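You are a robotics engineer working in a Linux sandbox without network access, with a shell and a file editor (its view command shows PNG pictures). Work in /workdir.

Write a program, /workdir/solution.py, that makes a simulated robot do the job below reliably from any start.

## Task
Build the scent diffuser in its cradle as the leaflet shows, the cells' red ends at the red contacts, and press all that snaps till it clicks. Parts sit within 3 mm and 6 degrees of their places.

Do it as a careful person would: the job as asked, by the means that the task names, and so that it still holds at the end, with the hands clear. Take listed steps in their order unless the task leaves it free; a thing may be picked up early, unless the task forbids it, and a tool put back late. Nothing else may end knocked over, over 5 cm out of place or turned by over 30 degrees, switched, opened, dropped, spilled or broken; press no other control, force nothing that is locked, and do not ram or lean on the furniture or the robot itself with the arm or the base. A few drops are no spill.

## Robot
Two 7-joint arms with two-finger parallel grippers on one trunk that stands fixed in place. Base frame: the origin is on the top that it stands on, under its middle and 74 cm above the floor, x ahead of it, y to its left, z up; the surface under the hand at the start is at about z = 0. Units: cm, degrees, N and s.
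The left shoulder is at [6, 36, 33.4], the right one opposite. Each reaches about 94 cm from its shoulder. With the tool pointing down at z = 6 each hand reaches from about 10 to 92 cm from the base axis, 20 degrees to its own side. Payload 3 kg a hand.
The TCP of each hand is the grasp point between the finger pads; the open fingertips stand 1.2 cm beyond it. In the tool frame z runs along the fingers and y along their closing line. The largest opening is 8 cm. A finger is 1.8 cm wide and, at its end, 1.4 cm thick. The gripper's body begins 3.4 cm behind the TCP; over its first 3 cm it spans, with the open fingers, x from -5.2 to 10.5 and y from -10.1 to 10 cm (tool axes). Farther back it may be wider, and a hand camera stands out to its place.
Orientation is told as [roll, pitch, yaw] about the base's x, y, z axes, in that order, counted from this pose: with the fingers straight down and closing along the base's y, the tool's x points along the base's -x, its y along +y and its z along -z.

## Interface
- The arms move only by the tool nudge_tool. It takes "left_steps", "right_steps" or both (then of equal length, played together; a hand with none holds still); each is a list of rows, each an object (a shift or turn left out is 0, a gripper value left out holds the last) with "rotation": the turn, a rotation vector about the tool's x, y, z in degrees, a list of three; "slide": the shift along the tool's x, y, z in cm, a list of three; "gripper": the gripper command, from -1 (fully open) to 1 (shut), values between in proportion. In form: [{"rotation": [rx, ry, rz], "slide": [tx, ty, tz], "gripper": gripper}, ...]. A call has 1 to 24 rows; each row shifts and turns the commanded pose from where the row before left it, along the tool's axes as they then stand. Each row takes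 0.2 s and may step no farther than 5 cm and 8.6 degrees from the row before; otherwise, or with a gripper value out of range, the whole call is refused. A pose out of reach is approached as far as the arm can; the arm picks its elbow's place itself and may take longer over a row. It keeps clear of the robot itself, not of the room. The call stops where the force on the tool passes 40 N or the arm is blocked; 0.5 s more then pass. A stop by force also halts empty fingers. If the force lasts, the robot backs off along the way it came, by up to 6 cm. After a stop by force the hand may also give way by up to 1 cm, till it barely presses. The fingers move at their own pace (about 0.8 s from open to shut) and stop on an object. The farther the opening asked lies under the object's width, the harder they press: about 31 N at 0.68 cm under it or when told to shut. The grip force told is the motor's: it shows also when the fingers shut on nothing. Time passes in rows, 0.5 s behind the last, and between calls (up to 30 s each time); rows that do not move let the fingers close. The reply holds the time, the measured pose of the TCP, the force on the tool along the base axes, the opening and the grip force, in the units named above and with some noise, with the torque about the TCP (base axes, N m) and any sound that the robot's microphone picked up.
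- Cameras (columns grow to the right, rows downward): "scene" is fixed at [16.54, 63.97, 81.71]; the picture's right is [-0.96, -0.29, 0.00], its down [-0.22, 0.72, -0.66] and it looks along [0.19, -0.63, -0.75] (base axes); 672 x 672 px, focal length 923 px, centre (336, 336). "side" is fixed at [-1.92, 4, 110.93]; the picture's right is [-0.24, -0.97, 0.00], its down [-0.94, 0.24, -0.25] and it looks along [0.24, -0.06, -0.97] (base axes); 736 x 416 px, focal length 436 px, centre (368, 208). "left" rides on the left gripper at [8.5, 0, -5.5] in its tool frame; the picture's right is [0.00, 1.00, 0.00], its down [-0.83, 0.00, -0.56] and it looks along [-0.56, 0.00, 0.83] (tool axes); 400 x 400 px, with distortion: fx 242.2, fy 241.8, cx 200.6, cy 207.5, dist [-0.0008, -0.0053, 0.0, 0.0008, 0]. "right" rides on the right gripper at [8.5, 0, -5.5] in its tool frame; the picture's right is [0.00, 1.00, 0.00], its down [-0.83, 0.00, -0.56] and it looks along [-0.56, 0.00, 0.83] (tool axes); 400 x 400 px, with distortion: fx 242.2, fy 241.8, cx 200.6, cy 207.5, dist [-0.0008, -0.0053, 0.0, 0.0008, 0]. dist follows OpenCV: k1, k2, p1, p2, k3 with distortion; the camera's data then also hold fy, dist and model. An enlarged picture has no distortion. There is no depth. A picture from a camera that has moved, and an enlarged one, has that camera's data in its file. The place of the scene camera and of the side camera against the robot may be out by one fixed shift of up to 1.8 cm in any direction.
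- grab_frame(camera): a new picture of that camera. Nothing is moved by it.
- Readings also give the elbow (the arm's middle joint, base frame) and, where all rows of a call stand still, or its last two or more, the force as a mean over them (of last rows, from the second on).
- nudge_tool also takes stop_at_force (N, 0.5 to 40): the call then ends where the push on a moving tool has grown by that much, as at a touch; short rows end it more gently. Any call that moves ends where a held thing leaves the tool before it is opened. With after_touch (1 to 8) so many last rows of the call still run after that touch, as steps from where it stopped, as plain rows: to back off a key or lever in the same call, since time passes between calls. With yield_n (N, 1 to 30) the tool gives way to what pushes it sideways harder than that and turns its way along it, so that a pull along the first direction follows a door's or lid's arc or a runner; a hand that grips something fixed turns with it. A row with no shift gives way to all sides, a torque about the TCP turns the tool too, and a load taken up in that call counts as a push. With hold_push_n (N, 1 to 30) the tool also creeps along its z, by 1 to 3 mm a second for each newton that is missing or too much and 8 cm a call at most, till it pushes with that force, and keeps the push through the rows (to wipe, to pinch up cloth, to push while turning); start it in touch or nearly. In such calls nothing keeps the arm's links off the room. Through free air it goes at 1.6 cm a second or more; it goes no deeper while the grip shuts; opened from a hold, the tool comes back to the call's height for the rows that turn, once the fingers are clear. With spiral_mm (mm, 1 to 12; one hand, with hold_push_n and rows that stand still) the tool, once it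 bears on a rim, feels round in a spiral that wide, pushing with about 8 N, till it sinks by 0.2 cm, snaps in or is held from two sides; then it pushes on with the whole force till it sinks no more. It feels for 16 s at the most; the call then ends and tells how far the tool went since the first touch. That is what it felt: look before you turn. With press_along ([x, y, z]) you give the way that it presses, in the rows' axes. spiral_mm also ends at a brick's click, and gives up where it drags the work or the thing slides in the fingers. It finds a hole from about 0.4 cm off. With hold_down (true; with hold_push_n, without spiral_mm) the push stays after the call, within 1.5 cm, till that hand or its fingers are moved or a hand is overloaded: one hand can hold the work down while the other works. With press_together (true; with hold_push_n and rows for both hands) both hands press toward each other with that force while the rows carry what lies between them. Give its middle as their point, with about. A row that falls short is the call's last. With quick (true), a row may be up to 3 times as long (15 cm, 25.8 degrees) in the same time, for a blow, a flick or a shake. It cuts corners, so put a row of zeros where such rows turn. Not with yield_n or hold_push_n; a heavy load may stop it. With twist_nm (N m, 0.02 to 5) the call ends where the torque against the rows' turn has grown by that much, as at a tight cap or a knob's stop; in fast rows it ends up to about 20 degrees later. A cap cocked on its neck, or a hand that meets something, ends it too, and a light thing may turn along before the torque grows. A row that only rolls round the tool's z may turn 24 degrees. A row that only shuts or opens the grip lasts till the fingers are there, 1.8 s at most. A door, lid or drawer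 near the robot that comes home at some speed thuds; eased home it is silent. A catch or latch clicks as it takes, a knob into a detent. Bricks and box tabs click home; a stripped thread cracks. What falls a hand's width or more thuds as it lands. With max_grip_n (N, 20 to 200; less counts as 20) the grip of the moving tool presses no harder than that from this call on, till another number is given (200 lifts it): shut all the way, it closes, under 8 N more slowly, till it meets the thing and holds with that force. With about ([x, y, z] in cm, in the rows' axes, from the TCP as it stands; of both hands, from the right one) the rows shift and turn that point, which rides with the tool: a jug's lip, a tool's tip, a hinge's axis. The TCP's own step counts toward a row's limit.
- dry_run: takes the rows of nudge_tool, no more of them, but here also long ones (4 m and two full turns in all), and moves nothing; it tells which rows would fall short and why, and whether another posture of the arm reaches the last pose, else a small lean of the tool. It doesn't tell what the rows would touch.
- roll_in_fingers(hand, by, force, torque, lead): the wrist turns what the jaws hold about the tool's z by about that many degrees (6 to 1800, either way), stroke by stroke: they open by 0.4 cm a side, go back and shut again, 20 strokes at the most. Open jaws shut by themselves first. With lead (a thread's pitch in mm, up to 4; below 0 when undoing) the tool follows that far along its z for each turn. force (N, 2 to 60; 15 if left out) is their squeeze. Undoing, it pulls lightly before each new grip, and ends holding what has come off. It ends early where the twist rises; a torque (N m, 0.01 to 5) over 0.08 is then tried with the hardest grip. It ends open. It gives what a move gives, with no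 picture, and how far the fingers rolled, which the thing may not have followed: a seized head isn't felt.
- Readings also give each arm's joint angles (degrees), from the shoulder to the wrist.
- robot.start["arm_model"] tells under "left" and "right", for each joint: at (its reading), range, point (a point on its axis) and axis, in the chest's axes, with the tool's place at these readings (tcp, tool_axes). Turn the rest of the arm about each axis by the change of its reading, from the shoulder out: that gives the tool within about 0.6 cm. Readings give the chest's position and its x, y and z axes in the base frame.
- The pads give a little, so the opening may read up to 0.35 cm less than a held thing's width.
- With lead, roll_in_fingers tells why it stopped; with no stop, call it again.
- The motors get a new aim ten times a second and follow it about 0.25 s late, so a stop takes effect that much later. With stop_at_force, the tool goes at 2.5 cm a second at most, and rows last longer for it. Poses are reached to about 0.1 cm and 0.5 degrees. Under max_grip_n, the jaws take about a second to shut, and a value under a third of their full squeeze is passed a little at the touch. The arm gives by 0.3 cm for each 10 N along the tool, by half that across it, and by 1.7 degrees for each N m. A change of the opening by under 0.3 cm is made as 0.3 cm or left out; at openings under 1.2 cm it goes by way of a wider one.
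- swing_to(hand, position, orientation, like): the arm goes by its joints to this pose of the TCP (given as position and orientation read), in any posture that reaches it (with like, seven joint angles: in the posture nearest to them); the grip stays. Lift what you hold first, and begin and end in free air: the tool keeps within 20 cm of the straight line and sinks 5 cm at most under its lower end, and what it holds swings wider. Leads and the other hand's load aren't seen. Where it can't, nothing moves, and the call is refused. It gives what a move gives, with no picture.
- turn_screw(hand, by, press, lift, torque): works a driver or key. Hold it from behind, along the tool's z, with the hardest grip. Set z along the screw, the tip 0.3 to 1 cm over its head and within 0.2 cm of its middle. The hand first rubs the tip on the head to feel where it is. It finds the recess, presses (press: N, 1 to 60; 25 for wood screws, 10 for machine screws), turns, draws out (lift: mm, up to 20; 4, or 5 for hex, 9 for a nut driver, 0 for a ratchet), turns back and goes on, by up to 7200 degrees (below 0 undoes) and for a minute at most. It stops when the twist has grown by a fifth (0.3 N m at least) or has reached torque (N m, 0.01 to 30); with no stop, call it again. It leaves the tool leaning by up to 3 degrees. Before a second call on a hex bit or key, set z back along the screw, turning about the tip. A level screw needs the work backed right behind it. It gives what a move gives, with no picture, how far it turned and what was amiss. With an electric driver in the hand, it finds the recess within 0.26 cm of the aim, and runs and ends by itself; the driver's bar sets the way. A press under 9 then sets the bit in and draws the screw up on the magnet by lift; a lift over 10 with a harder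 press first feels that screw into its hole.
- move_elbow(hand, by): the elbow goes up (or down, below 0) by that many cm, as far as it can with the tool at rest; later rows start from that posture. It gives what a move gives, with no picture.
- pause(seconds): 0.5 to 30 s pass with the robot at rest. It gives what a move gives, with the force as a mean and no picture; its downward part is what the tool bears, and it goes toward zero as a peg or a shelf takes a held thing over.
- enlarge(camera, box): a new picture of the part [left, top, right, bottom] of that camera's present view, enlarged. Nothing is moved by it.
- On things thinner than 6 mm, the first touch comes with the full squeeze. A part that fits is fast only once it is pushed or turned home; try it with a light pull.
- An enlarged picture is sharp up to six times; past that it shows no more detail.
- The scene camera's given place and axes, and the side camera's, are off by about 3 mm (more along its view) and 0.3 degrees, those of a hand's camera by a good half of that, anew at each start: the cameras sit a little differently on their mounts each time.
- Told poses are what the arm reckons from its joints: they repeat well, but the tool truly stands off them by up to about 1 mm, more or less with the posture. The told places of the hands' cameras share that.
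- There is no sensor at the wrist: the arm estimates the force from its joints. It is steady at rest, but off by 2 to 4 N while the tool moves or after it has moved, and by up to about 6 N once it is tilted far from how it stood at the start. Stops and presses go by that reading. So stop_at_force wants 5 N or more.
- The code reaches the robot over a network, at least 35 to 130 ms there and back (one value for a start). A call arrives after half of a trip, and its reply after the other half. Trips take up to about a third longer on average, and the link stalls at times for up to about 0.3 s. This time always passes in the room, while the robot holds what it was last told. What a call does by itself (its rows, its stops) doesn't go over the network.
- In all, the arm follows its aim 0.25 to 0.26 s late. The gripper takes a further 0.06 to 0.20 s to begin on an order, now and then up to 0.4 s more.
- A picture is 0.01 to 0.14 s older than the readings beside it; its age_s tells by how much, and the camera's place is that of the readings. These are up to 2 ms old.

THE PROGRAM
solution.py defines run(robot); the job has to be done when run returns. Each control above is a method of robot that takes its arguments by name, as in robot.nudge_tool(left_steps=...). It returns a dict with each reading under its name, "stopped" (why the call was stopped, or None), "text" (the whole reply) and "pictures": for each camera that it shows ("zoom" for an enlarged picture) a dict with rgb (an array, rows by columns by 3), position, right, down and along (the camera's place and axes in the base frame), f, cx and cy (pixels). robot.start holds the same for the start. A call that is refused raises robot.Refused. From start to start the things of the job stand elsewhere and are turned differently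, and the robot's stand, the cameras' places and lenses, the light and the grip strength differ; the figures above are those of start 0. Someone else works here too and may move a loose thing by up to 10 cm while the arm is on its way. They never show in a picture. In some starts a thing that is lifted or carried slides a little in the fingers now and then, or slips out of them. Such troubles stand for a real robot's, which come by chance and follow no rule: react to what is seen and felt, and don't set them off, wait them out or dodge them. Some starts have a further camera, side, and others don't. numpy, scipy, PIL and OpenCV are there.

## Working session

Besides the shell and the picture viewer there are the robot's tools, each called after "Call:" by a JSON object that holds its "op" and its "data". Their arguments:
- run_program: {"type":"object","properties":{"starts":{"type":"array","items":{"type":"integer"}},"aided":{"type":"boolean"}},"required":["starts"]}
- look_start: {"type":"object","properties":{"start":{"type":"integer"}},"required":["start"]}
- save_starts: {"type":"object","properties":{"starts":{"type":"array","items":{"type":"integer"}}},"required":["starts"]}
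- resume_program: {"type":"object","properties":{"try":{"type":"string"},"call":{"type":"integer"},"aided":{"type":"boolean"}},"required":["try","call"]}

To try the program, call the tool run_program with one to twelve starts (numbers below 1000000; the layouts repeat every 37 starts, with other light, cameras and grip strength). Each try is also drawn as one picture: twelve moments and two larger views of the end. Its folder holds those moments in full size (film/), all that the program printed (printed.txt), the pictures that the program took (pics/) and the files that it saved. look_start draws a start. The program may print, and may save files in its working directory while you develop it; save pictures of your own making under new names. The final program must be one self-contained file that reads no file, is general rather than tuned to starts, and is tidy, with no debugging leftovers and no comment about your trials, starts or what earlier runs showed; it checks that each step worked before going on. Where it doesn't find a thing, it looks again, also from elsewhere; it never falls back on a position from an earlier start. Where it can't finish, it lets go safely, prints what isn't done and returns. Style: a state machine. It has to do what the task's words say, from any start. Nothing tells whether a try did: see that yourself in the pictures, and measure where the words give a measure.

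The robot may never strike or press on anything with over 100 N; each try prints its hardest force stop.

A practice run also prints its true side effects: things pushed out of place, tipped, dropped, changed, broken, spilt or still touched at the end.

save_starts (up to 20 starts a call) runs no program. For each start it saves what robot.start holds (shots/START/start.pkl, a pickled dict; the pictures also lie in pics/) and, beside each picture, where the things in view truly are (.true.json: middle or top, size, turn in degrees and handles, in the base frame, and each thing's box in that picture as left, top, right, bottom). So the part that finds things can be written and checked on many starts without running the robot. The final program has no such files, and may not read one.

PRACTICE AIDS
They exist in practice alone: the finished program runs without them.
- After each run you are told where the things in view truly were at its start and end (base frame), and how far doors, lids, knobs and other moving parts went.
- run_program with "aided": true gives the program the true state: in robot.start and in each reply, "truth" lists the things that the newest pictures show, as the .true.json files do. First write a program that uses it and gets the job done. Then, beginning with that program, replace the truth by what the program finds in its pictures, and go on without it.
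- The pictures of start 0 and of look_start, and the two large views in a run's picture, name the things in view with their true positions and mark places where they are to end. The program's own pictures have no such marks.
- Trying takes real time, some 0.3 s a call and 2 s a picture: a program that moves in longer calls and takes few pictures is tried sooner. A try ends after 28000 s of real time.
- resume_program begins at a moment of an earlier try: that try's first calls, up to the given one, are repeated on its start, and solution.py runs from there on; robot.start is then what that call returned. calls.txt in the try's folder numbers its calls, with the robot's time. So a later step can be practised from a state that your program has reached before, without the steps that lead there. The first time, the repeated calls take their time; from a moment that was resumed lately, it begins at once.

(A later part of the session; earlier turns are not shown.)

```bash
cd /workdir; cat src/i_machine.py
```

```text
# ----------------------------------------------------------------------------
# The job as a state machine
# ----------------------------------------------------------------------------

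PARKING = (38, 65, 44)   # distance and outward bearing from the shoulder, height
ALOFT = (35, -10, 70)    # the same for an idle arm, while the other works within ELBOW_ROOM of its shoulder
ELBOW_ROOM = 32.0
SURVEYS = [              # rounds of views: distance from the shoulder, height, lean and outward bearings
    (38, 48, 16, (-50, -15, 20, 55)),
    (46, 38, 4, (-65, -35, -5, 25, 55)),
]
PATIENCE = 60            # for one step; a plan uses up 1 of it and a mishap 4
GOOD_FIT = 0.33          # the share of a shape's edges that has to show
LOWEST_WRIST = 14.0      # below this the forearm comes near the table
WRIGGLES = [np.array([x, y, z, *tilt, 0]) for x, y in itertools.product((-2.5, 0, 2.5), repeat=2) for z in (0.4, 2.5)
            for tilt in [(0, 0), (6, 0), (-6, 0), (0, 6), (0, -6)]]
CRADLE_GUESSES = [(0, 0), (0.7, 0), (-0.7, 0), (0, 0.7), (0, -0.7), (1.4, 0), (-1.4, 0)]   # its edges look alike
LONG_PARTS = (CHASSIS, COVER)


class Mishap(Exception):
    """Something did not go as expected."""


class NoWay(Mishap):
    """The arm can't work at this tool pose; nothing has changed on the table."""

    def __init__(self, pose, reason="no way to the place"):
        super().__init__(reason)
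        self.pose = pose


def expect(fact, otherwise):
    if not fact:
        raise Mishap(otherwise)


class Builder:
    """Each state is a method that does its part, checks it and returns the next state."""

    def __init__(self, robot):
        self.hands = [Hand(robot, side) for side in ("left", "right")]
        self.hand = None          # the hand at work
        self.bench = Bench()
        self.todo = list(LEAFLET)
        self.silent = []          # parts that sit in their seats, but were not heard to click
        self.step = LEAFLET[0]    # the next of the leaflet, or the trial of the sleeve
        self.patience = PATIENCE
        self.presses = 0
        self.pickup = None
        self.held = None          # the pose of the part in the tool frame
        self.destination = None
        self.seat = None          # where the last look showed the seat
        self.lost = None          # the part as it last left the fingers
        self.early = None         # a part that is moved before its turn
        self.astray = None        # a part that a close look did not find at its place

    def planner(self):
        return Planner(self.bench, self.hands, self.step, self.early)

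    def forget_shunned(self):
        for hand in self.hands:
            hand.shunned.clear()

    # Moving about

    @staticmethod
    def parking(hand, place=PARKING):
        distance, bearing, height = place
        return hand.pose_at(distance, bearing * hand.outward, height)

    def idle_hand(self):
        return next(hand for hand in self.hands if hand is not self.hand)

    def put_to_work(self, hand):
        if self.hand and (self.hand is not hand or hand.is_wound_up()):
            self.park()
        self.hand = hand

    def park(self):
        """Takes the hand at work out of the way, with its arm in an easy posture."""
        hand, place = self.hand, self.parking(self.hand)
        while not self.take_a_way([place]) and hand.pose[2, 3] < FREE_AIR:
            self.work_up_to(hand.pose[2, 3] + 5)
        for arm in (hand, self.idle_hand()):
            arm.unwind(self.parking(arm))
        expect(apart(hand.pose, place)[0] < 3, "the arm finds no way back")

    def boxes(self):
        boxes = hand_boxes(self.hand.opening)
        if self.held is None:
            return boxes
        load = carry(self.held, self.step.kind.shape.skin)
        return np.array([*boxes, (load.min(0), load.max(0))])

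    def floor(self):
        """The least height of a way. A cornered arm has to climb first, and a part held by its end may swing down."""
        if self.hand.is_cornered():
            return 18.0
        if self.held is None:
            return 8.5
        middle = carry(self.hand.pose @ self.held, self.step.kind.shape.skin).mean(0)
        return CARRYING_HEIGHT + 4 * max(0, np.linalg.norm((middle - self.hand.pose[:3, 3])[:2]) - 2)

    def clear_above(self, pose, margin):
        """The lowest pose, from this one up, that has the margin round the hand; else the one with most room."""
        near, poses = self.bench.surroundings([pose[:3, 3]]), [raised(pose, height) for height in range(12)]
        return max(poses, key=lambda pose: min(near.gap(self.boxes(), pose), margin))

    def take_a_way(self, goals, then=()):
        """Goes to the first of the goals that has a clear way, and from which the arm could go on through then."""
        hand, idle = self.hand, self.idle_hand()
        if any(idle.round_shoulder(pose)[0] < ELBOW_ROOM for pose in then):
            idle.unwind(self.parking(idle, ALOFT))
        hand.move_elbow(30)
        for goal in goals:
            for legs in itertools.islice(ways(self.bench, hand, goal, self.boxes(), self.floor()), 0, 30, 5):
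                if hand.can_follow([hand.pose, *sum(legs, []), *then]):
                    for leg in legs:
                        went = hand.follow(leg, 4.0 if self.held is None else 3.0)
                        expect(went or self.held is None or self.holding(), "the part is gone from the fingers")
                        expect(went, "the hand was stopped on its way")
                    if (apart(hand.pose, goal) < (1.0, 4.0)).all():
                        return True
                    break
        return False

    def travel(self, goals, work):
        """Goes to one of the goals, to work from there at the pose; a barred way may be open from the parking place."""
        for last_try in (False, True):
            parked = apart(self.hand.pose, self.parking(self.hand))[0] < 3
            if self.take_a_way(goals, work):
                return
            if apart(self.hand.pose, self.parking(self.hand))[0] > 3:
                self.park()
            if parked or last_try:
                raise NoWay(work[-1])

    def work_up_to(self, height):
        """Gains height by short steps toward free air, each clear and one that a cramped arm can make."""
        hand, boxes = self.hand, self.boxes()
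        for attempt in range(16):
            if hand.pose[2, 3] > height - 0.5:
                return
            start, near = hand.pose, self.bench.surroundings([hand.pose[:3, 3]])
            free = hand.pose_at(48, hand.round_shoulder(start)[1], 45)[:3, 3]
            margin = min(0.5, near.gap(boxes, start)) - 0.05
            steps = sorted((shifted(start, step) for step in WRIGGLES),
                           key=lambda pose: np.linalg.norm(pose[:3, 3] - free) + 10 * hand.strain(pose))
            clear = (pose for pose in steps if near.gap(boxes, pose) > margin and hand.can_follow([pose]))
            hand.follow([next(clear, start)], 1.0, stop_at_force=10)
            if apart(hand.pose, start)[0] < 0.5:
                hand.move_elbow(8 * (-1) ** attempt)
        raise Mishap("the arm is stuck")

    def lift(self, by, pace=1.5):
        height = self.hand.pose[2, 3] + by
        self.hand.reach(raised(self.hand.pose, by), pace, within=0.3)
        self.work_up_to(height)

    def let_go(self, opening):
        self.hand.open_to(opening)
        if self.held is not None:
            self.lost, self.held = Thing(self.step.kind, self.hand.pose @ self.held), None
        self.lift(4.0)
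        self.hand.open_to(WIDE_OPEN)

    def way_in(self, height):
        """The pose this high over the grip: straight above it, or back along the fingers where that eases the arm."""
        tool, boxes = self.pickup.tool(), hand_boxes(self.pickup.opening())
        near, slant = self.bench.surroundings([tool[:3, 3]], self.pickup.thing), tool[:3, 2] / tool[2, 2]
        eases = self.hand.strain(raised(tool, 5)) > max(0.7, self.hand.strain(shifted(tool, 5 * slant)) + 0.04)
        margin = min(0.5, near.gap(boxes, tool)) - 0.05
        clear = eases and all(near.gap(boxes, shifted(tool, back * slant)) > margin for back in range(1, 7))
        return shifted(tool, height * (slant if clear else UP))

    def tool_over_seat(self, height):
        return raised(self.seat @ inverse(self.held), height)

    def above_seat(self):
        """How far the held part still has to go."""
        return (self.hand.pose @ self.held)[2, 3] - self.seat[2, 3]

    # Looking

    def held_shapes(self):
        """The shapes that the held part may have."""
        if self.step.kind is FILTER:
            return [squashed_filter_shape(self.hand.opening, bulge) for bulge in (1.0, 1.04, 1.08, 1.12, 1.16)]
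        return [self.step.kind.shape]

    def blockers(self, tool):
        """What hides things from the camera of the hand at work, at this tool pose."""
        load = [] if self.held is None else [(self.held_shapes()[-1], tool @ self.held)]
        return [(hand_shape(self.hand.opening), tool), *load]

    def holding(self):
        if self.held is None or self.hand.dropped:
            return False
        return self.hand.opening > (self.step.kind.squashed or self.pickup.grip.width) - 0.6

    def look_at_held(self):
        """Finds the part in the fingers, also where it has slid or spun; tells whether it shows."""
        expect(self.holding(), "the part is gone from the fingers")
        hand, shapes, pose = self.hand, self.held_shapes(), self.hand.pose @ self.held
        pictures = hand.photograph(carry(pose, shapes[-1].skin), 1.0)
        spin = 1.5 if self.step.kind.period else 0.01
        firm = spread((0.1, 0.06, 0.04), (0.5, 0.7, spin), hand.pose[:3, :3])
        loose = spread((0.4, 0.06, 0.4), (0.7, 8, spin), hand.pose[:3, :3])
        fit = best_fit((best_fit(fit_shape(shape, raised(pose, -sag), cov, pictures, [hand.body()]) for shape in shapes)
                        for sag, cov in [(0, firm), (0, loose), (0.8, loose), (1.6, loose)]), lead=0.05)
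        if self.step.kind.period == 72:
            spun = (fit_shape(shapes[0], fit.pose @ flat(yaw=by), spread([0.05] * 3, (0.3, 0.3, 2)), pictures,
                              [hand.body()]) for by in range(-33, 36, 6))
            fit = best_fit([fit, *spun], lead=0.03)
        if fit.support > GOOD_FIT:
            self.held = inverse(hand.pose) @ fit.pose
        return fit.support > GOOD_FIT

    def holds_well(self):
        return self.look_at_held() and (apart(self.held @ self.pickup.grip.pose, np.eye(4)) < (0.6, 10)).all()

    def look_at(self, thing):
        """Finds a loose thing exactly."""
        hand, bench = self.hand, self.bench
        blockers = self.blockers(hand.pose) + [other.body() for other in bench.placed() + bench.loose
                                               if other is not thing]
        props = props_under(thing, bench.fixtures)
        pictures = hand.photograph(np.vstack([other.points() for other in [thing, *props]]), 1.2)
        fitter = fit_propped if props else fit_resting
        fit = best_fit((fitter(thing.kind, thing.pose, doubt, pictures, blockers) for doubt in (0.25, 0.7)), lead=0.05)
        if thing.kind.tumbles:
            fit = whichever_way_up(thing.kind, fit, pictures, blockers)
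        for prop in props:
            prop.pose = fit_resting(prop.kind, prop.pose, 0.2, pictures, [*blockers, (thing.kind.shape, fit.pose)]).pose
        if fit.support < GOOD_FIT:
            self.astray = thing
            hand.shunned.append(raised(self.pickup.tool(), 1))
            raise Mishap(f"the {thing.kind.name} is not where it was")
        forward = -UP if lies(fit.pose) else thing.pose[:3, 0]
        thing.pose = min(fit.pose @ thing.kind.twins, key=lambda pose: angle_between(pose[:3, 0], forward))

    def look_at_work(self, doubt):
        """Finds the work round the seat, and from it the seat."""
        hand, bench, assembly = self.hand, self.bench, self.bench.assembly()
        size = np.abs(self.step.kind.shape.skin).max() + 3.5
        points = assembly.skin[np.linalg.norm(assembly.skin - self.step.seat, axis=1) < size]
        pictures = hand.photograph(carry(bench.work, points), 0.2 + 2 * doubt, 3 if size > 10 else 2)
        cov, blockers = spread((doubt, doubt, 0.06), (0.12, 0.12, 3 * doubt)), self.blockers(hand.pose)
        guesses = [bench.work @ flat(*shift) for shift in CRADLE_GUESSES] if self.step.kind is CHASSIS else [bench.work]
        fit = best_fit((fit_shape(assembly, guess, cov, pictures, blockers) for guess in guesses), lead=0.03)
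        if fit.support < GOOD_FIT:
            raise NoWay(self.tool_over_seat(0), "the work doesn't show")
        bench.work = flat(*fit.pose[:2, 3], CRADLE_FLOOR, heading(fit.pose[:3, 0]))
        self.seat = frame(carry(fit.pose, self.step.seat), bench.work[:3, :3]) @ self.destination.pose

    def look_at_seat(self):
        """The pose of the part that was let go over its seat."""
        hand, kind = self.hand, self.step.kind
        pictures = hand.photograph(carry(self.seat, kind.shape.skin), 0.9)
        blockers = [hand.body(), (self.bench.assembly(), self.bench.work)]
        guesses = seat_guesses(self.seat, kind)
        fit = best_fit((fit_shape(kind.shape, *guess, pictures, blockers) for guess in guesses), lead=0.08)
        expect(fit.support > GOOD_FIT, "the part is not on its seat")
        return fit.pose

    def look_round(self, place):
        """Pictures of the place from the three sides that are easiest to reach."""
        views = [(hand, yaw, frame(place + 9 * UP, tool_axes(yaw, lean)))
                 for hand in self.hands for yaw in range(0, 360, 60) for lean in (0, 22)]
        views.sort(key=lambda view: effort(view[0], view[2]) + (view[0] is not self.pickup.hand))
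        pictures = {}
        for hand, yaw, view in views[:10]:
            if yaw not in pictures and len(pictures) < 3:
                self.put_to_work(hand)
                view = self.clear_above(view, 1.5)
                with suppress(NoWay):
                    self.travel([view], [view])
                    pictures[yaw] = hand.quarters()
        return sum(pictures.values(), [])

    def looks_beside(self, over):
        """A long part hides its seat: poses to the side of it, those first that show the work well and lie near."""
        def cost(tool):
            view = Picture(self.hand.lens, tool @ self.hand.mount, None)
            points = visible_edges(self.bench.assembly(), self.bench.work, view.eye, self.blockers(tool))[0]
            shown = view.shows(view.project(points)[0], 10).sum()
            return 100 / (1 + shown) + apart(tool, over)[0] / 15 + self.hand.strain(tool)

        beside = [over @ flat(0, side * by, -1) for side in SIDES for by in (7.5, 10, 13)]
        return sorted((self.clear_above(pose, 1.0) for pose in beside), key=cost)

    # The states: finding and fetching a part

    def prepare(self):
        for hand in self.hands:
< truncated lines 298-340 >
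...t(self.lost.kind) < kinds.count(self.lost.kind) else self.plan

    def soon_shut_in(self):
        """A later step and its part, if the growing work would leave no way to take that; else none."""
        bench, kinds = self.bench, [step.kind for step in self.todo]
        if self.patience > PATIENCE / 2 and not any(thing.perched for thing in bench.loose):
            for thing in bench.loose:
                before = kinds.index(thing.kind)
                if before and apart(thing.pose, bench.work)[0] < 25:
                    step = self.todo[before]
                    now, later = (Planner(bench.after(self.todo[:done]), self.hands, step) for done in (0, before))
                    if not later.can_take(thing) and now.can_take(thing):
                        return step, thing
        return None

    def in_the_way(self, due):
        """A later step and its part, if that leaves no way to take the part that is due; else none."""
        bench, kinds = self.bench, [step.kind for step in self.todo]
        if not any(map(Planner(bench, self.hands, due).can_take, bench.all_of(due.kind))):
            for thing, other in itertools.product(bench.all_of(due.kind), bench.loose):
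                if other is not thing and np.linalg.norm(other.middle() - thing.middle()) < 15:
                    step = self.todo[kinds.index(other.kind)]
                    if (Planner(bench.without(other), self.hands, due).can_take(thing)
                            and Planner(bench, self.hands, step).can_take(other)):
                        return step, other
        return None

    def plan(self):
        if not self.todo:
            return self.finish
        bench, kind = self.bench, self.todo[0].kind
        self.patience -= 1
        expect(self.patience >= 0, "this step has taken too many tries")
        due = TRIAL if kind is SLEEVE and bench.sleeve_needs_trial() else self.todo[0]
        self.step, self.early = self.soon_shut_in() or self.in_the_way(due) or (due, None)
        expect(bench.all_of(self.step.kind), f"the {self.step.kind.name} doesn't show")
        pickup = self.planner().best_pickup(self.hand)
        if pickup is None:
            self.forget_shunned()
            raise Mishap("no way to take the part")
        self.pickup = pickup
        return self.approach

    def approach(self):
        """Hovers over the part and finds it exactly."""
        self.put_to_work(self.pickup.hand)
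        thing, planned = self.pickup.thing, self.pickup.tool()
        hover = self.way_in(thing.points()[:, 2].max() + FINGERTIP + 3 - planned[2, 3])
        self.travel([self.clear_above(hover, 0.8)], [planned])
        if self.hand.wrist_height(planned) < LOWEST_WRIST or (self.hand.is_cornered() and len(self.hand.shunned) < 4):
            self.park()
            raise NoWay(planned)
        if not thing.perched:
            self.look_at(thing)
        return self.grasp if (apart(planned, self.pickup.tool()) < (0.7, 8.0)).all() else self.plan

    def grasp(self):
        hand, pickup, kind = self.hand, self.pickup, self.step.kind
        thing, tool = pickup.thing, pickup.tool()
        above = self.way_in(thing.points()[:, 2].max() + 2.0 - lowest_corners(hand_boxes(0), tool).min())
        hand.open_to(pickup.opening())
        there = hand.reach(above, 0.5, 0.05, stop_at_force=12)
        if there:
            hand.follow([tool], 0.4, stop_at_force=8)
            there = apart(hand.pose, tool)[0] < 0.3 and hand.reach(tool, 1.0)
        if not there:
            self.let_go(pickup.opening())
            raise NoWay(tool, "the fingers didn't get round the part")
        hand.open_to(0, max_grip_n=kind.grip_force)
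        hand.rest(1.0 if kind.squashed else 0.5)
        hand.clicked = hand.dropped = False
        self.held = inverse(hand.pose) @ raised(tool, -pickup.nudge.lift) @ inverse(pickup.grip.pose)
        self.bench.loose = [other for other in self.bench.loose if other is not thing]
        if not (self.holding() and hand.opening < pickup.grip.width + 0.4):
            self.let_go(max(hand.opening, pickup.grip.width) + FINGER_PLAY)
            raise Mishap("the fingers didn't get the part")
        self.seat, self.presses = None, 0
        self.lift(2.0 + thing.perched * self.step.depth, 1.0)
        return self.carry

    def spare_place(self):
        staging = self.planner().staging(self.hand, self.pickup.grip, self.hand.pose[:3, 3])
        return cheapest([staging], Destination(0, self.pickup.origin()))

    def carry(self):
        """Takes the part over its seat; where this grip won't do for that, to a place on the table."""
        hand, step = self.hand, self.step
        self.destination = Destination()
        if self.holds_well():
            self.destination = self.planner().destination(hand, self.pickup.grip, hand.pose[:3, 3])
        if not np.isfinite(self.destination.cost):
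            self.destination = self.spare_place()
        if not self.destination.seat:
            return self.set_down
        self.seat = self.bench.seat(step) @ self.destination.pose
        over = self.tool_over_seat(step.depth + 2.0)
        goals = self.looks_beside(over) if step.kind in LONG_PARTS else [over]
        self.travel(goals, [over, self.tool_over_seat(step.let_go)])
        return self.try_on if step is TRIAL else self.align

    def set_down(self):
        """Stands the part on the table, to take it anew."""
        hand, kind, place, self.seat = self.hand, self.step.kind, self.destination.pose, None
        self.travel([raised(place @ inverse(self.held), 2.5)], [place @ inverse(self.held)])
        seen = self.look_at_held()
        if seen:
            there = hand.reach(raised(place @ inverse(self.held), 0.5), 0.4, 0.05, stop_at_force=10)
            expect(there, "the hand didn't get to the place")
        hand.follow([raised(place @ inverse(self.held), -0.15)], 0.15, stop_at_force=6)
        self.bench.loose.append(Thing(kind, levelled(kind, place) if kind.tumbles else place))
        self.let_go(self.pickup.grip.width + 2)
        return self.plan if seen else self.survey

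    # The states: putting it in

    def resting_height(self, aside):
        """How high over its seat the held cap stays under a light push, this far to the side of it."""
        hand = self.hand
        over, down = (self.tool_over_seat(height) @ flat(y=aside) for height in (self.step.depth + 0.3, -0.3))
        expect(hand.reach(over), "the hand didn't get over the sleeve")
        hand.follow([down], 0.05, stop_at_force=5)
        hand.push(4)
        height = self.above_seat()
        hand.rise(self.step.depth + 0.3 - height, 0.5)
        return height

    def try_on(self):
        """Feels whether the cap meets a catch in the sleeve's upper end; the rim serves as the gauge."""
        bench, sleeve = self.bench, self.bench.all_of(SLEEVE)[0]
        expect(self.holds_well(), "the part has slid in the fingers")
        self.look_at(sleeve)
        self.seat = frame(carry(sleeve.pose, TRIAL.seat), self.seat[:3, :3])
        rim = max(self.resting_height(side * 0.6) for side in SIDES)
        middle = min(self.resting_height(0) for _ in range(2))
        rim_again = max(self.resting_height(side * 0.6) for side in SIDES)
        expect(abs(rim_again - rim) < 0.06, "the part has slid in the fingers")
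        height = middle - (rim + rim_again) / 2 + PLUG_LENGTH
        expect(abs(height - CATCH_HEIGHT / 2) < 0.16, "the cap doesn't go into the sleeve")
        bench.note_trial(height)
        self.hand.rise(2.0)
        return self.put_back

    def put_back(self):
        self.destination = self.spare_place() if self.pickup.thing.perched else Destination(0, self.pickup.origin())
        return self.set_down()

    def align(self):
        hand, step = self.hand, self.step
        expect(self.holds_well(), "the part has slid in the fingers")
        self.look_at_work(0.25 if step.kind is CHASSIS else 0.12)
        if step.kind in LONG_PARTS:
            expect(hand.follow([self.tool_over_seat(self.above_seat())], 2.0), "the hand was stopped over the work")
        there = hand.reach(self.tool_over_seat(step.depth + 0.4), 0.4, stop_at_force=10)
        expect(there, "the hand didn't get over the seat")
        expect(self.holds_well(), "the part has slid in the fingers")
        if step.kind not in LONG_PARTS:
            self.look_at_work(0.05)
        expect(hand.reach(self.tool_over_seat(step.depth + 0.25)), "the hand didn't get over the seat")
        return self.insert

    def insert(self):
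        """Lowers the part into its seat, feels for the way where it catches, and pushes it home."""
        hand, step = self.hand, self.step
        if step.kind is FILTER or step.let_go:
            hand.follow([self.tool_over_seat(step.let_go)], 0.15, stop_at_force=8)
        else:
            hand.follow([self.tool_over_seat(-0.15)], 0.15, stop_at_force=8)
            expect(hand.clicked or self.holding(), "the part is gone from the fingers")
            for force, options in [(8, {}), (12, {"spiral_mm": 2}), (18 if step.snaps else 12, {})]:
                if not hand.clicked and self.above_seat() > step.proud:
                    hand.push(force, **options)
            expect(hand.clicked or self.above_seat() < step.proud, "the part doesn't go in")
            chatters = step.kind is COVER and hand.wrist_is_straight()   # unless it pushes with the bare fingertips
            for force in step.pushes:
                if not (hand.clicked or chatters):
                    hand.push(force)
        self.let_go(self.pickup.grip.width + FINGER_PLAY)
        return self.press if step.snaps and not hand.clicked else self.check

    def press(self):
        """Presses the part with the fingertips, harder and harder, till it clicks."""
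        hand, step = self.hand, self.step
        top = step.kind.height if step.kind is not COVER else COVER_TOP
        axes = (self.seat @ self.pickup.grip.pose)[:3, :3]
        tip = np.array([np.clip(-10 * axes[2, 0], -1, 1), 0, FINGERTIP])   # leaning fingers bear on their lower edge
        touch = frame(self.seat[:3, 3] + (top + step.let_go / 2) * UP, axes) @ frame(-tip)
        self.presses += 1
        hand.open_to(step.straddle)
        expect(hand.reach(raised(touch, 2.0)), "the hand didn't get over the part")
        hand.follow([touch], 0.3, stop_at_force=8)
        for force in (10, 18, 24, 30) if step.snaps else (10,):
            if not hand.clicked:
                hand.push(force)
        self.let_go(step.straddle)
        return self.check

    def look_for(self):
        """A part that has left the fingers and isn't on the table may lie on the work: looks there from three sides."""
        bench, lost, self.lost = self.bench, self.lost, None
        others = bench.placed() + bench.fixtures + [thing for thing in bench.loose if thing.kind is not lost.kind]
        poses = list(perches(lost, others))
        poses += [] if self.seat is None else [pose for pose, _ in seat_guesses(self.seat, lost.kind)]
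        if not poses:
            return self.plan
        pictures = self.look_round(np.median(poses, axis=0)[:3, 3])
        expect(pictures, "no way to look at the work")
        fit = fit_perched(lost.kind, poses, pictures, others)
        if fit.support < GOOD_FIT:
            return self.plan
        self.lost = Thing(lost.kind, fit.pose, perched=True)
        bench.room.leave_out(self.lost)
        bench.loose = [thing for thing in bench.loose if thing.kind is not lost.kind or thing.rating > SURE_RATING]
        if self.presses < 2 and self.step is not TRIAL and self.seat is not None and self.lost.is_near(self.seat):
            over = raised(self.seat @ self.pickup.grip.pose, self.step.depth + 4)
            self.put_to_work(self.pickup.hand)
            with suppress(NoWay):
                self.travel([over], [over])
                return self.check
        bench.loose.append(self.lost)
        return self.plan

    def check(self):
        """A click tells that the part is home. Without one it is looked at, and pressed again or put in anew."""
        hand, step, bench = self.hand, self.step, self.bench
        if not hand.clicked:
            pose = self.look_at_seat()
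            proud = (carry(pose, step.kind.shape.skin) - carry(self.seat, step.kind.shape.skin))[:, 2]
            seated = proud.mean() < 0.35 and proud.max() < 0.5 and angle_between(pose[:3, 2], UP) < 6
            if (step.snaps or not seated) and self.presses < 2:
                return self.press
            expect(seated, "the part doesn't sit right")
            self.silent += [step.kind.name] * step.snaps
        bench.built.append(Thing(step.kind, flat(*step.seat) @ self.destination.pose))
        self.todo.pop(0)
        self.patience, self.lost = PATIENCE, None
        self.forget_shunned()
        return self.plan

    # The states: mishaps and the end

    def after(self, mishap):
        """The state that deals with the mishap."""
        self.patience -= 1 if isinstance(mishap, NoWay) else 4
        if self.patience < 0:
            return self.give_up
        if isinstance(mishap, NoWay):
            self.hand.shunned.append(mishap.pose)
            return self.plan if self.held is None else self.carry
        return self.survey if self.hand is None else self.recover

    def recover(self):
        hand = self.hand
        hand.rest()
        if self.holding():
            hand.follow([self.clear_above(hand.pose, 1.5)], 1.0)
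            if self.step is not TRIAL:
                return self.carry
            self.put_back()
        else:
            self.let_go(hand.opening if self.held is None else max(hand.opening, self.pickup.grip.width) + FINGER_PLAY)
        return self.search if self.astray else self.survey

    def give_up(self):
        """Puts down what the hand holds: on a free place, else straight below."""
        with suppress(Exception):
            if self.holding():
                self.destination = self.spare_place()
                self.set_down()
        with suppress(Exception):
            if self.held is not None:
                self.hand.follow([raised(self.hand.pose, -(self.hand.pose @ self.held)[2, 3])], 0.3, stop_at_force=6)
                self.let_go(self.pickup.grip.width + FINGER_PLAY)
        return self.finish

    def finish(self):
        with suppress(Exception):
            if self.hand:
                self.park()
        if self.silent:
            print("Pressed hard, but not heard to click: " + ", ".join(self.silent))
        left = ", ".join(step.kind.name for step in self.todo)
        print(f"Not done: {left}" if left else "The diffuser is built.")


def run(robot):
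    builder = Builder(robot)
    state = builder.prepare
    while state:
        try:
            state = state()
        except Exception as mishap:
            print(f"{builder.step.kind.name}, {state.__name__}: {mishap}")
            state = builder.after(mishap)
```

```bash
cd /workdir; ls -lt runs | head -8; ls runs/095 runs/094; sed -n 296,342p src/i_machine.py
```

```text
total 3516
drwxr-xr-x 4 agent agent  4096 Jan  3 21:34 096_start10030
drwxr-xr-x 4 agent agent  4096 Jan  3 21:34 096_start10018
drwxr-xr-x 4 agent agent  4096 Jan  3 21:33 096_start10021
drwxr-xr-x 4 agent agent  4096 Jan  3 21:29 096_start10000
drwxr-xr-x 4 agent agent  4096 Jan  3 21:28 096_start10012
drwxr-xr-x 4 agent agent  4096 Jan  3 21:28 096_start10033
drwxr-xr-x 4 agent agent  4096 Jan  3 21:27 096_start10003
    def prepare(self):
        for hand in self.hands:
            calibrated = hand.calibrate()
            hand.rise(38 - hand.pose[2, 3], 4.0)
            place = hand.round_shoulder(hand.pose)
            place[[0, 2]] = PARKING[0], PARKING[2]
            hand.follow([hand.pose_at(*place)])
            if not calibrated:
                hand.calibrate()
        self.hands[1].swing_high(self.parking(self.hands[1]))
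        return self.survey

    def search(self):
        """Looks closely round the place where a part was expected, and then over the whole table."""
        bench, astray, self.astray = self.bench, self.astray, None
        place = astray.pose[:3, 3]
        finder = Finder(self.look_round(place + 7 * UP), Grid(flat(*(place[:2] - 15)), (30, 30), 0.25))
        others = [thing for thing in bench.placed() + bench.fixtures + bench.loose if thing is not astray]
        near = [thing for thing in finder.find([astray.kind], others) if thing.rating > SURE_RATING]
        bench.missed += [] if near else [astray]
        return self.survey(near)

    def survey(self, seen=()):
        """Looks over the whole table for all that was not just seen, again from elsewhere where a part doesn't show."""
        bench, pictures = self.bench, []
        if self.hand:
            self.park()
        self.hand = None
        kinds = [step.kind for step in self.todo] + ([CRADLE, RACK] if bench.work is None else [])
        known = [] if bench.work is None else bench.placed() + bench.fixtures
        wanted = list((Counter(kinds) - Counter(thing.kind for thing in seen)).elements())
        for distance, height, lean, bearings in SURVEYS:
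            for hand in self.hands:
                for bearing in bearings:
                    hand.swing_high(hand.pose_at(distance, bearing * hand.outward, height, 0, 0, lean, 0))
                    pictures += hand.quarters()
                hand.swing_high(self.parking(hand))
            finder = Finder(pictures, Grid(flat(-10, -105), (95, 195), 0.25), bench.first_room)
            found = [*seen, *finder.find(wanted, [*known, *seen], bench.loose, bench.missed)]
            if sum(thing.rating > SURE_RATING for thing in found) == len(kinds):
                break
        bench.note(found, Room(finder, known + found, self.hands))
        expect(bench.work is not None, "the cradle doesn't show")
        sure = [thing.kind for thing in found if thing.rating > SURE_RATING]
        return self.look_for if self.lost and sure.count(self.lost.kind) < kinds.count(self.lost.kind) else self.plan

    def soon_shut_in(self):ls: cannot access 'runs/095': No such file or directory
ls: cannot access 'runs/094': No such file or directory
```

```bash
cd /workdir; cat src/g_bench.py src/h_planning.py
```

```text
# ----------------------------------------------------------------------------
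# Where everything is, and how much room the hand has
# ----------------------------------------------------------------------------

LEAFLET_SLOPE = 2.14
LARGEST_PATCH = 100   # of the table that one part hides from all views
ROOM_DOUBT = 0.5   # the room is known less exactly than the things, so it counts as this much nearer
TRUNK = Group((Shape().post(5.2, (0, 7)).box((-8, 7), both(2.8), (7, 10.7)), np.eye(4)),
              (Shape().lathe([(2, 0), (5, 36)]), frame((0, 0, 10), turn((0, -12, 0))))).skin[::2]
PEDESTAL = Shape().lathe([(8.3, 0), (8.3, 13), (6.6, 17), (6.6, 30)]).skin[::4]   # the room round an arm's foot


def run_sums(values, inside):
    """Along each row, the sum of the values since the row last was not inside."""
    total = np.cumsum(values, axis=1)
    return total - np.maximum.accumulate(np.where(inside, 0, total), axis=1)


class Room:
    """The table, and as points whatever stands on or behind it besides the known things."""

    def __init__(self, finder, things, hands):
        self.finder = finder
        self.masks = [self.open_table(picture, bits, things) for picture, bits in zip(finder.pictures, finder.bits)]
        self.grid = self.table_grid()
        self.bare = self.seen_through(self.grid, 0)
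        patches = ndimage.label(~np.pad(self.bare, 1))[0][1:-1, 1:-1]
        self.open = self.bare | (np.bincount(patches.ravel())[patches] * self.grid.cell ** 2 < LARGEST_PATCH)
        cells = self.grid.all_places()
        under_robot = np.any([np.linalg.norm(cells[..., :2] - hand.shoulder[:2], axis=2) < 24
                              for hand in hands], axis=0)
        under_robot |= np.linalg.norm(cells[..., :2], axis=2) < 15
        heights = self.heights(ndimage.binary_opening(~self.bare & ~under_robot, np.ones((2, 2))))
        heights[:, -1] = 60
        lowest = ndimage.minimum_filter(heights, 3)
        layers = [cells[::2][((heights >= z) & (lowest <= z))[::2]] + z * UP for z in range(1, 61)]
        self.points = np.vstack([TRUNK, *(PEDESTAL + hand.shoulder * (1, 1, 0) for hand in hands), *layers])
        del self.finder, self.masks

    def leave_out(self, thing):
        """Takes away the points that stood for this thing while it was unknown."""
        self.points = self.points[KDTree(thing.points()[:, :2]).query(self.points[:, :2])[0] > 2.5]

    @staticmethod
    def open_table(picture, bits, things):
        mask = ((bits & BITS["table"]) > 0).astype(np.uint8)
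        for thing in things:
            pixels, depth = picture.project(thing.points())
            if depth.min() > 5:
                cv2.fillConvexPoly(mask, outline(pixels), 1, shift=4)
                cv2.polylines(mask, [outline(pixels)], True, 1, int(1.4 * picture.f / depth.mean()) + 1, shift=4)
        return mask

    def seen_through(self, grid, z):
        return np.any([grid.lay(mask, picture, z) for picture, mask in zip(self.finder.pictures, self.masks)], axis=0)

    def table_grid(self):
        """A grid over the table top whose rows run away from the robot."""
        wide = Grid(flat(-60, -160), (200, 320), 0.5)
        labels, _ = ndimage.label(ndimage.binary_opening(self.seen_through(wide, 0), iterations=3))
        table = wide.places(*np.nonzero(labels == np.bincount(labels[labels > 0]).argmax()))
        middle, size, angle = cv2.minAreaRect(table[:, :2].astype(np.float32))
        size = np.array(size[::-1] if round(angle / 90) % 2 else size) - 3
        return Grid(flat(*middle, 0, wrapped(angle, 90)) @ flat(*(-size / 2)), size, 0.5)

    def heights(self, solid):
        """A leaflet leans back from its foot, a carton rises straight; neither is where the table shows through."""
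        behind = run_sums(solid, solid) * self.grid.cell
        brown = np.sum([self.grid.lay(bits & BITS["orange"], picture, 0) > 0
                        for picture, bits in zip(self.finder.pictures, self.finder.bits)], axis=0) > 0
        brown |= ndimage.maximum_filter(ndimage.binary_opening(brown & solid, np.ones((6, 4))), (9, 17))
        carton = run_sums(brown & (behind < 2), solid) > 1
        limit = ndimage.maximum_filter(np.where(carton, np.inf, LEAFLET_SLOPE * behind), (3, 1))
        heights = np.zeros(solid.shape)
        for z in range(29):
            solid = solid & (limit > z) & ~self.seen_through(self.grid, z)
            heights += solid
        return heights


def gap_between(boxes, pose, points):
    """The least distance, up to 3 cm, of the points from the boxes that ride with the pose; below 0 inside one."""
    local = carry(inverse(pose), points)
    local = local[((local > boxes[:, 0].min(0) - 3) & (local < boxes[:, 1].max(0) + 3)).all(1)]
    outside = np.maximum(boxes[:, 0] - local[:, None], local[:, None] - boxes[:, 1])
    distance = np.linalg.norm(np.maximum(outside, 0), axis=2) + np.minimum(outside.max(2), 0)
    return float(distance.min(initial=3.0))


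def lowest_corners(boxes, pose):
    return pose[2, 3] + (boxes * pose[2, :3]).min(1).sum(1)


class Bench:
    """The loose parts, the fixtures, and the work with what is built so far."""

    def __init__(self):
        self.room, self.work, self.loose, self.fixtures = None, None, [], []
        self.built = [Thing(CRADLE, flat(z=-CRADLE_FLOOR))]
        self.first_room = None
        self.missed = []          # things that a close look did not find at their places
        self.sleeve_trials = []   # for each end of the sleeve that was tried, how high the cap rested on it

    def note(self, found, room):
        """Takes in what a survey has found."""
        self.first_room, self.room, self.sleeve_trials = self.first_room or room, room, []
        self.loose = [thing for thing in found if thing.kind not in (CRADLE, RACK)]
        self.fixtures = [thing for thing in found if thing.kind is RACK] or self.fixtures
        for thing in found:
            if thing.kind is CRADLE:
                self.work = flat(*thing.pose[:2, 3], CRADLE_FLOOR, wrapped(heading(thing.pose[:3, 0]) + 90, 180) - 90)

    def sleeve_needs_trial(self):
        trials = self.sleeve_trials
        settled = len(trials) > 1 or any(height > CATCH_HEIGHT / 2 for height in trials)
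        return not settled and any(thing.upright() for thing in self.all_of(SLEEVE))

    def note_trial(self, height):
        """The sleeve stands on its head if the cap sank past the catch's place, or deeper than at the other end."""
        if height < (self.sleeve_trials or [CATCH_HEIGHT / 2])[0]:
            sleeve = self.all_of(SLEEVE)[0]
            sleeve.pose = sleeve.pose @ END_OVER_END
        self.sleeve_trials.append(height)

    def all_of(self, kind):
        return [thing for thing in self.loose if thing.kind is kind]

    def seat(self, step):
        return (self.all_of(SLEEVE)[0].pose if step is TRIAL else self.work) @ flat(*step.seat)

    def after(self, steps):
        """The bench as it will be when these steps are done."""
        later = copy(self)
        later.built = self.built + [Thing(step.kind, flat(*step.seat)) for step in steps]
        later.loose = [thing for thing in self.loose if all(thing.kind is not step.kind for step in steps)]
        return later

    def without(self, thing):
        bench = copy(self)
        bench.loose = [other for other in self.loose if other is not thing]
        return bench

    def assembly(self):
        return Group(*(thing.body() for thing in self.built))

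    def placed(self):
        return [Thing(thing.kind, self.work @ thing.pose) for thing in self.built]

    def surroundings(self, places, but=None, doubt=ROOM_DOUBT):
        """What is near these places, for telling gaps: the room's points and those of the things."""
        things = [thing.points() for thing in self.placed() + self.fixtures + self.loose if thing is not but]
        low, high = np.min(places, axis=0)[:2] - 28, np.max(places, axis=0)[:2] + 28
        return Surroundings(*(points[((points[:, :2] > low) & (points[:, :2] < high)).all(1)]
                              for points in (self.room.points, np.vstack(things))), doubt, places[0])


@dataclass
class Surroundings:
    room: np.ndarray
    things: np.ndarray
    doubt: float
    place: np.ndarray

    @cached_property
    def nearest(self):
        """A few points for a quick first test."""
        points = self.things[np.linalg.norm(self.things - self.place, axis=1) < 6]
        return points[::len(points) // 300 + 1]

    @cached_property
    def tall(self):
        return self.things[self.things[:, 2] > 4.5][::3]

    def hide(self, place, eye):
        """Whether one of the things stands in the line of sight."""
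        away, ray = self.things - place, unit(eye - place)
        return bool((np.linalg.norm(np.cross(away, ray), axis=1)[away @ ray > 0.5] < 0.5).any())

    def gap(self, boxes, pose):
        low = lowest_corners(boxes, pose).min() - 3
        room, things = (points[points[:, 2] > low] for points in (self.room, self.things))
        return min(gap_between(boxes, pose, room) - self.doubt, gap_between(boxes, pose, things),
                   gap_between(WRIST_SWEEP, pose, self.tall) - self.doubt)

# ----------------------------------------------------------------------------
# Choosing grips, places and ways
# ----------------------------------------------------------------------------

FINGER_PLAY = 0.7       # how much wider than a part the fingers open round it
STAGING_COST = 5.0      # of putting a part down on the way and taking it anew
LEANING_COST = 1.5      # of seating a part with the tool not upright
BLIND_COST = 2.5        # of a pickup from whose approach another thing hides the part
FAIR_COST = 12.0        # of a pickup that can be counted on
LEAST_GAP = 0.1         # that the hand keeps from other things
BRUSHING_GAP = -0.25    # where it may touch them
CARRYING_HEIGHT = 4.2   # of whatever is lowest on the hand
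WAISTS = [(0, 99), (38, 99), (38, 62), (38, 54), (38, 46), (36, 38)]   # distances from the shoulder on a way
FRONTS = (-99, 26, 34)                                                 # and how far ahead of the trunk it keeps


@dataclass
class Nudge:
    """How far the tool may stand off a grip, since the closing fingers draw the part into it."""
    aside: float = 0
    skew: float = 0
    play: float = FINGER_PLAY
    lift: float = 0

    def cost(self):
        return abs(self.aside) / 2 + abs(self.skew) / 15 + 3 * (FINGER_PLAY - self.play) + 10 * self.lift

    def suits(self, thing):
        """A skew does nothing for a round part, and a cell that is taken above its middle slips out."""
        return not ((self.skew and thing.upright() and not thing.kind.period) or (self.lift and thing.kind is CELL))

    def opening(self, width):
        cosine, sine = polar(1.0, abs(self.skew))
        return (width + 1.5 * FINGER_WIDTH * sine) / cosine + 2 * abs(self.aside) + self.play

    def applied(self, tools):
        turned = flat(yaw=self.skew) @ tools
        turned[..., 3] = tools[..., 3]
        return raised(turned @ flat(y=self.aside), self.lift)


PLAIN = [Nudge()]
NARROW = PLAIN + [Nudge(play=0.4)]
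NUDGES = NARROW + [Nudge(aside, skew) for aside in range(-3, 4) for skew in range(-24, 25, 8) if aside or skew]
SHALLOW = PLAIN + [Nudge(nudge.aside, nudge.skew, nudge.play, 0.3) for nudge in NUDGES]


@dataclass
class Pickup:
    cost: float
    hand: Hand
    thing: Thing
    twin: np.ndarray
    grip: Grip
    nudge: Nudge

    def origin(self):
        return self.thing.pose @ self.twin

    def tool(self):
        return self.nudge.applied(self.origin() @ self.grip.pose)

    def opening(self):
        return self.nudge.opening(self.grip.width)


@dataclass
class Destination:
    cost: float = np.inf
    pose: np.ndarray = None   # on the table, or for a seat the twin of it
    seat: bool = False


def effort(hand, tools, lift=5.0):
    """The cost of working at these tool poses and above them."""
    strain = np.maximum(hand.strain(tools), hand.strain(raised(tools, lift)))
    level, down = np.abs(tools[..., 2, 1]) < 0.45, -tools[..., 2, 2]
    cost = strain ** 2 / 2 + 4 * strain ** 16 + 4 * (1 - down) + hand.reluctance(tools)
    return np.where((strain < 1) & level & (down > 0.55), cost, np.inf)


def clears_table(boxes, tool):
    corners = lowest_corners(boxes, tool)
    return corners[FINGERS].min() > -0.05 and corners[PALM].min() > 0.25 and corners[CAMERA] > 0.7


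@cache
def landing(kind, grip, on_side):
    """The pose in which a part held so is let go to stand or lie; tilted, if a small part can't be got there else."""
    boxes, steepest = hand_boxes(grip.width), kind.tumbles * (20 if on_side else 30)
    for tilt in sorted(range(-steepest, steepest + 1, 5), key=abs):
        pose = frame(axes=turn((0, tilt, 0))) @ kind.rests[on_side]
        pose = raised(pose, -carry(pose, kind.shape.skin)[:, 2].min()) if tilt else pose
        fall = max(0, 0.1 - lowest_corners(boxes, pose @ grip.pose)[FINGERS].min())
        tool = raised(pose, fall) @ grip.pose
        if fall < 0.45 and tool[2, 2] < -0.55 and clears_table(boxes, tool):
            return raised(pose, fall)
    return None


def tightness(near, tool, opening, least):
    """The cost of having little room at this tool pose."""
    boxes = hand_boxes(min(opening, WIDE_OPEN))
    if not clears_table(boxes, tool) or gap_between(boxes[FINGERS], tool, near.nearest) < least:
        return np.inf
    gap = near.gap(boxes, tool) - least
    return np.inf if gap < 0 else 0.1 * max(0, 2 - gap) ** 2 + 5 * max(0, 1 - gap / 0.4) ** 2


def cheapest(options, default=None):
    possible = (option for option in options if option and np.isfinite(option.cost))
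    return min(possible, key=lambda option: option.cost, default=default)


class Planner:
    """Plans one step of the leaflet for the bench; for a thing that is taken early, only its move to a free place."""

    def __init__(self, bench, hands, step, early=None):
        self.bench, self.step, self.kind, self.early = bench, step, step.kind, early
        self.all_holds = list(itertools.product(hands, self.kind.grips))
        self.twins = self.kind.twins
        if self.kind is SLEEVE and not bench.sleeve_trials:
            self.twins = np.vstack([self.twins, END_OVER_END @ self.twins])
        self.seatings = {}
        self.perched = next((thing for thing in bench.all_of(self.kind) if thing.perched), None)

    def pickups(self, thing, usable, nudges=PLAIN, doubt=ROOM_DOUBT, least=LEAST_GAP):
        """For each of the usable hands and grips the best way to take the thing."""
        near, own = self.bench.surroundings([thing.pose[:3, 3]], thing, doubt), thing.points()
        top, least = np.r_[thing.pose[:2, 3], own[:, 2].max()], BRUSHING_GAP if thing.perched else least
        nudges = [nudge for nudge in nudges if nudge.suits(thing)]
        if thing.perched or props_under(thing, self.bench.fixtures):   # it can't be dragged there
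            nudges = [nudge for nudge in nudges if not nudge.aside and abs(nudge.skew) < 10]
        for hand, grip in usable:
            fitting = [nudge for nudge in nudges if nudge.opening(grip.width) < WIDE_OPEN]
            tools = np.array([nudge.applied(thing.pose @ self.twins @ grip.pose) for nudge in fitting])
            costs, best = effort(hand, tools) + [[nudge.cost()] for nudge in fitting], None
            for n, k in zip(*np.unravel_index(np.argsort(costs, axis=None), costs.shape)):
                if costs[n, k] >= (best.cost if best else np.inf):
                    break
                cost = costs[n, k] + tightness(near, tools[n, k], fitting[n].opening(grip.width), least)
                if np.isfinite(cost) and fitting[n].aside:
                    cost += tightness(near, tools[n, k], grip.width, least) / 2
                if np.isfinite(cost) and gap_between(hand_boxes(grip.width)[PALM], tools[n, k], own) > 0.3:
                    cost += BLIND_COST * near.hide(top, (raised(tools[n, k], 3) @ CAMERA_MOUNT)[:3, 3])
                    best = cheapest([best, Pickup(cost, hand, thing, self.twins[k], grip, fitting[n])])
            if best:
                yield best

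    def can_take(self, thing):
        return any(pickup.cost < FAIR_COST for nudges in (PLAIN, NUDGES, SHALLOW)
                   for pickup in self.pickups(thing, self.all_holds, nudges))

    def seating(self, hand, grip):
        """The best twin of the seat for a part that is held so."""
        if (hand, grip) not in self.seatings:
            seat = raised(self.bench.seat(self.step), self.step.let_go)
            tools, near = seat @ self.kind.twins @ grip.pose, self.bench.surroundings([seat[:3, 3]], self.perched)
            costs, best = effort(hand, tools, self.step.depth + 4) + (0 if grip.final else np.inf), np.inf
            costs += (angle_between(grip.pose[:3, 2], -UP) > 1) * LEANING_COST
            opening = grip.width + FINGER_PLAY
            for k in np.argsort(costs):
                costs[k] += tightness(near, tools[k], opening, BRUSHING_GAP) / 2 if costs[k] < best else np.inf
                best = min(best, costs[k])
            self.seatings[hand, grip] = Destination(best, self.kind.twins[costs.argmin()], True)
        return self.seatings[hand, grip]

    def onward(self, pose):
        """The hands and grips that get a part on from lying like this, each with what it costs after the pickup."""
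        if pose[2, 2] > 0.9:
            costs = {(hand, grip): self.seating(hand, grip).cost for hand, grip in self.all_holds}
            return {way: cost for way, cost in costs.items() if cost < min(costs.values()) + 3}
        return {(hand, grip): STAGING_COST + 2 for hand, grip in self.all_holds
                if all(landing(self.kind, grip, on_side) is not None for on_side in (False, True))}

    def free_poses(self, rest):
        """Poses on the table with room round the part, and that room."""
        room = self.bench.room
        free = np.pad(room.bare[1:-1, 1:-1], 1)
        for thing in self.bench.placed() + self.bench.fixtures + self.bench.loose:
            free[room.grid.cells_under(thing.points())] = False
        space = ndimage.distance_transform_edt(free) * room.grid.cell
        rows, columns = np.nonzero(space[::7, ::7] > 3)
        places = np.array([flat(*place) for place in room.grid.places(7 * rows, 7 * columns)])
        poses = (places[:, None] @ np.array([flat(yaw=yaw) @ rest for yaw in range(0, 360, 20)])).reshape(-1, 4, 4)
        foot = self.kind.shape.skin[::len(self.kind.shape.skin) // 40 + 1]
        margin = room.grid.values_at(space, foot @ poses[:, :3, :3].transpose(0, 2, 1) + poses[:, None, :3, 3]).min(1)
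        return poses[margin > 2], margin[margin > 2]

    @cached_property
    def spots(self):
        """For standing and for lying: free poses on the table, with a first guess of the cost of going on from each."""
        found = []
        for rest in self.kind.rests[:2]:
            poses, margin = self.free_poses(rest)
            guess = np.full(len(poses), np.inf)
            twins = self.kind.twins[::1 if self.kind.period else 3] if rest[2, 2] > 0.9 else [np.eye(4)]
            for ((hand, grip), cost), twin in itertools.product(self.onward(rest).items(), twins):
                guess = np.minimum(guess, effort(hand, poses @ (twin @ grip.pose)) + cost)
            found.append((poses, guess + 3 / margin))
        return found

    def staging(self, hand, grip, origin):
        """The best place to put the part down so that it can be taken anew."""
        ways_down = [(poses, guess, poses @ inverse(rest) @ landing(self.kind, grip, lies(rest)))
                     for rest, (poses, guess) in zip(self.kind.rests, self.spots)
                     if landing(self.kind, grip, lies(rest)) is not None]
        best = Destination()
        if not ways_down:
            return best
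        resting, guess, poses = (np.concatenate(column) for column in zip(*ways_down))
        costs = guess + effort(hand, poses @ grip.pose) + 0.015 * np.linalg.norm(poses[:, :3, 3] - origin, axis=1)
        for _ in range(200):
            k = costs.argmin()
            if STAGING_COST + costs[k] >= best.cost:
                break
            near = self.bench.surroundings([poses[k, :3, 3]])
            cost = STAGING_COST + costs[k] + tightness(near, poses[k] @ grip.pose, grip.width + 2, least=0.4)
            if cost < best.cost:
                onward = self.onward(resting[k])
                again = [pickup.cost + onward[pickup.hand, pickup.grip]
                         for pickup in self.pickups(Thing(self.kind, resting[k]), onward)]
                cost += max(0, min(again, default=np.inf) - guess[k])
                best = cheapest([best, Destination(cost, poses[k])], best)
            unlike = np.abs(poses - poses[k]).max((1, 2))
            costs += np.where(unlike < 0.7, np.inf, 0.1 * np.isinf(cost) * (unlike < 6))
        return best

    def destination(self, hand, grip, origin, ceiling=np.inf):
        seating = Destination() if self.early else self.seating(hand, grip)
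        if min(seating.cost, ceiling) < STAGING_COST + 1:
            return seating
        return cheapest([seating, self.staging(hand, grip, origin)], seating)

    def best_of(self, options, at_work):
        """The pickup that costs least with all that has to follow it."""
        best, least = None, np.inf
        for pickup in sorted(options, key=lambda way: way.cost + min(self.seating(way.hand, way.grip).cost, 6)):
            cost = pickup.cost + 0.3 * (pickup.hand is not at_work)
            if cost < least:
                cost += self.destination(pickup.hand, pickup.grip, pickup.thing.pose[:3, 3], least - cost).cost
            if cost < least:
                best, least = pickup, cost
        return best

    def best_pickup(self, at_work):
        """Bolder nudges are tried as long as no pickup is good enough; the last resorts may brush what is near."""
        first, options = self.early or self.perched, []
        things = [first] if first else self.bench.all_of(self.kind)
        for good_enough, *daring in [(4, PLAIN), (12, NUDGES), (20, SHALLOW), (np.inf, NUDGES, -0.9),
                                     (np.inf, NUDGES + SHALLOW, -0.5, BRUSHING_GAP)]:
            options += [pickup for thing in things for pickup in self.pickups(thing, self.all_holds, *daring)]
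            best = self.best_of(options, at_work)
            if best and best.cost < good_enough:
                break
        return best


def ways(bench, hand, goal, boxes, floor):
    """Clear ways to the goal, the lowest first. Each is a list of legs: up, in, round the shoulder, out and down."""
    a, b = hand.round_shoulder(hand.pose), hand.round_shoulder(goal)
    near = bench.surroundings([(max(FRONTS), goal[1, 3], 0)] + [pose[:3, 3] for pose in [hand.pose, *hand.arc(a, b)]])
    short = apart(hand.pose, goal)[0] < 3
    hanging = max(pose[2, 3] - lowest_corners(boxes, pose).min() for pose in (hand.pose, goal))
    floor = min(a[2], b[2]) if short else floor + hanging
    options = {}
    for front, waist in itertools.product(FRONTS, WAISTS):
        hubs = [hand.round_shoulder(flat(x=max(0, front - pose[0, 3])) @ pose) for pose in (hand.pose, goal)]
        detour = 0
        for hub, pose in zip(hubs, (hand.pose, goal)):
            hub[0] = np.clip(hub[0], *waist)
            detour += apart(hand.pose_at(*hub), pose)[0]
        for height in max(floor, min(a[2], b[2])) + np.arange(0, 40, 2.5):
            tops = np.array([a, *hubs, b])
            tops[:, 2] = np.maximum(tops[:, 2], height)
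            options[round(height + 0.15 * detour, 3)] = [a, *tops, b]
    margin = min(1.5, near.gap(boxes, hand.pose), max(near.gap(boxes, goal), -1.4)) - 0.1

    def clear(pose):
        over_an_end = min(np.linalg.norm((pose - end)[:2, 3]) for end in (hand.pose, goal)) < 3
        return near.gap(boxes, pose) > (margin if over_an_end else max(margin, 0))

    for cost in sorted(options):
        legs = [hand.arc(start, end) for start, end in itertools.pairwise(options[cost])
                if np.abs(end - start).max() > 0.01]
        poses = [hand.pose] + sum(legs, [])
        if hand.strain(np.array(poses[1:] or poses)).max() > max(1.02, hand.strain(hand.pose)):
            continue
        if all(map(clear, poses_between(poses, 2.0, 10.0))):
            yield legs
```

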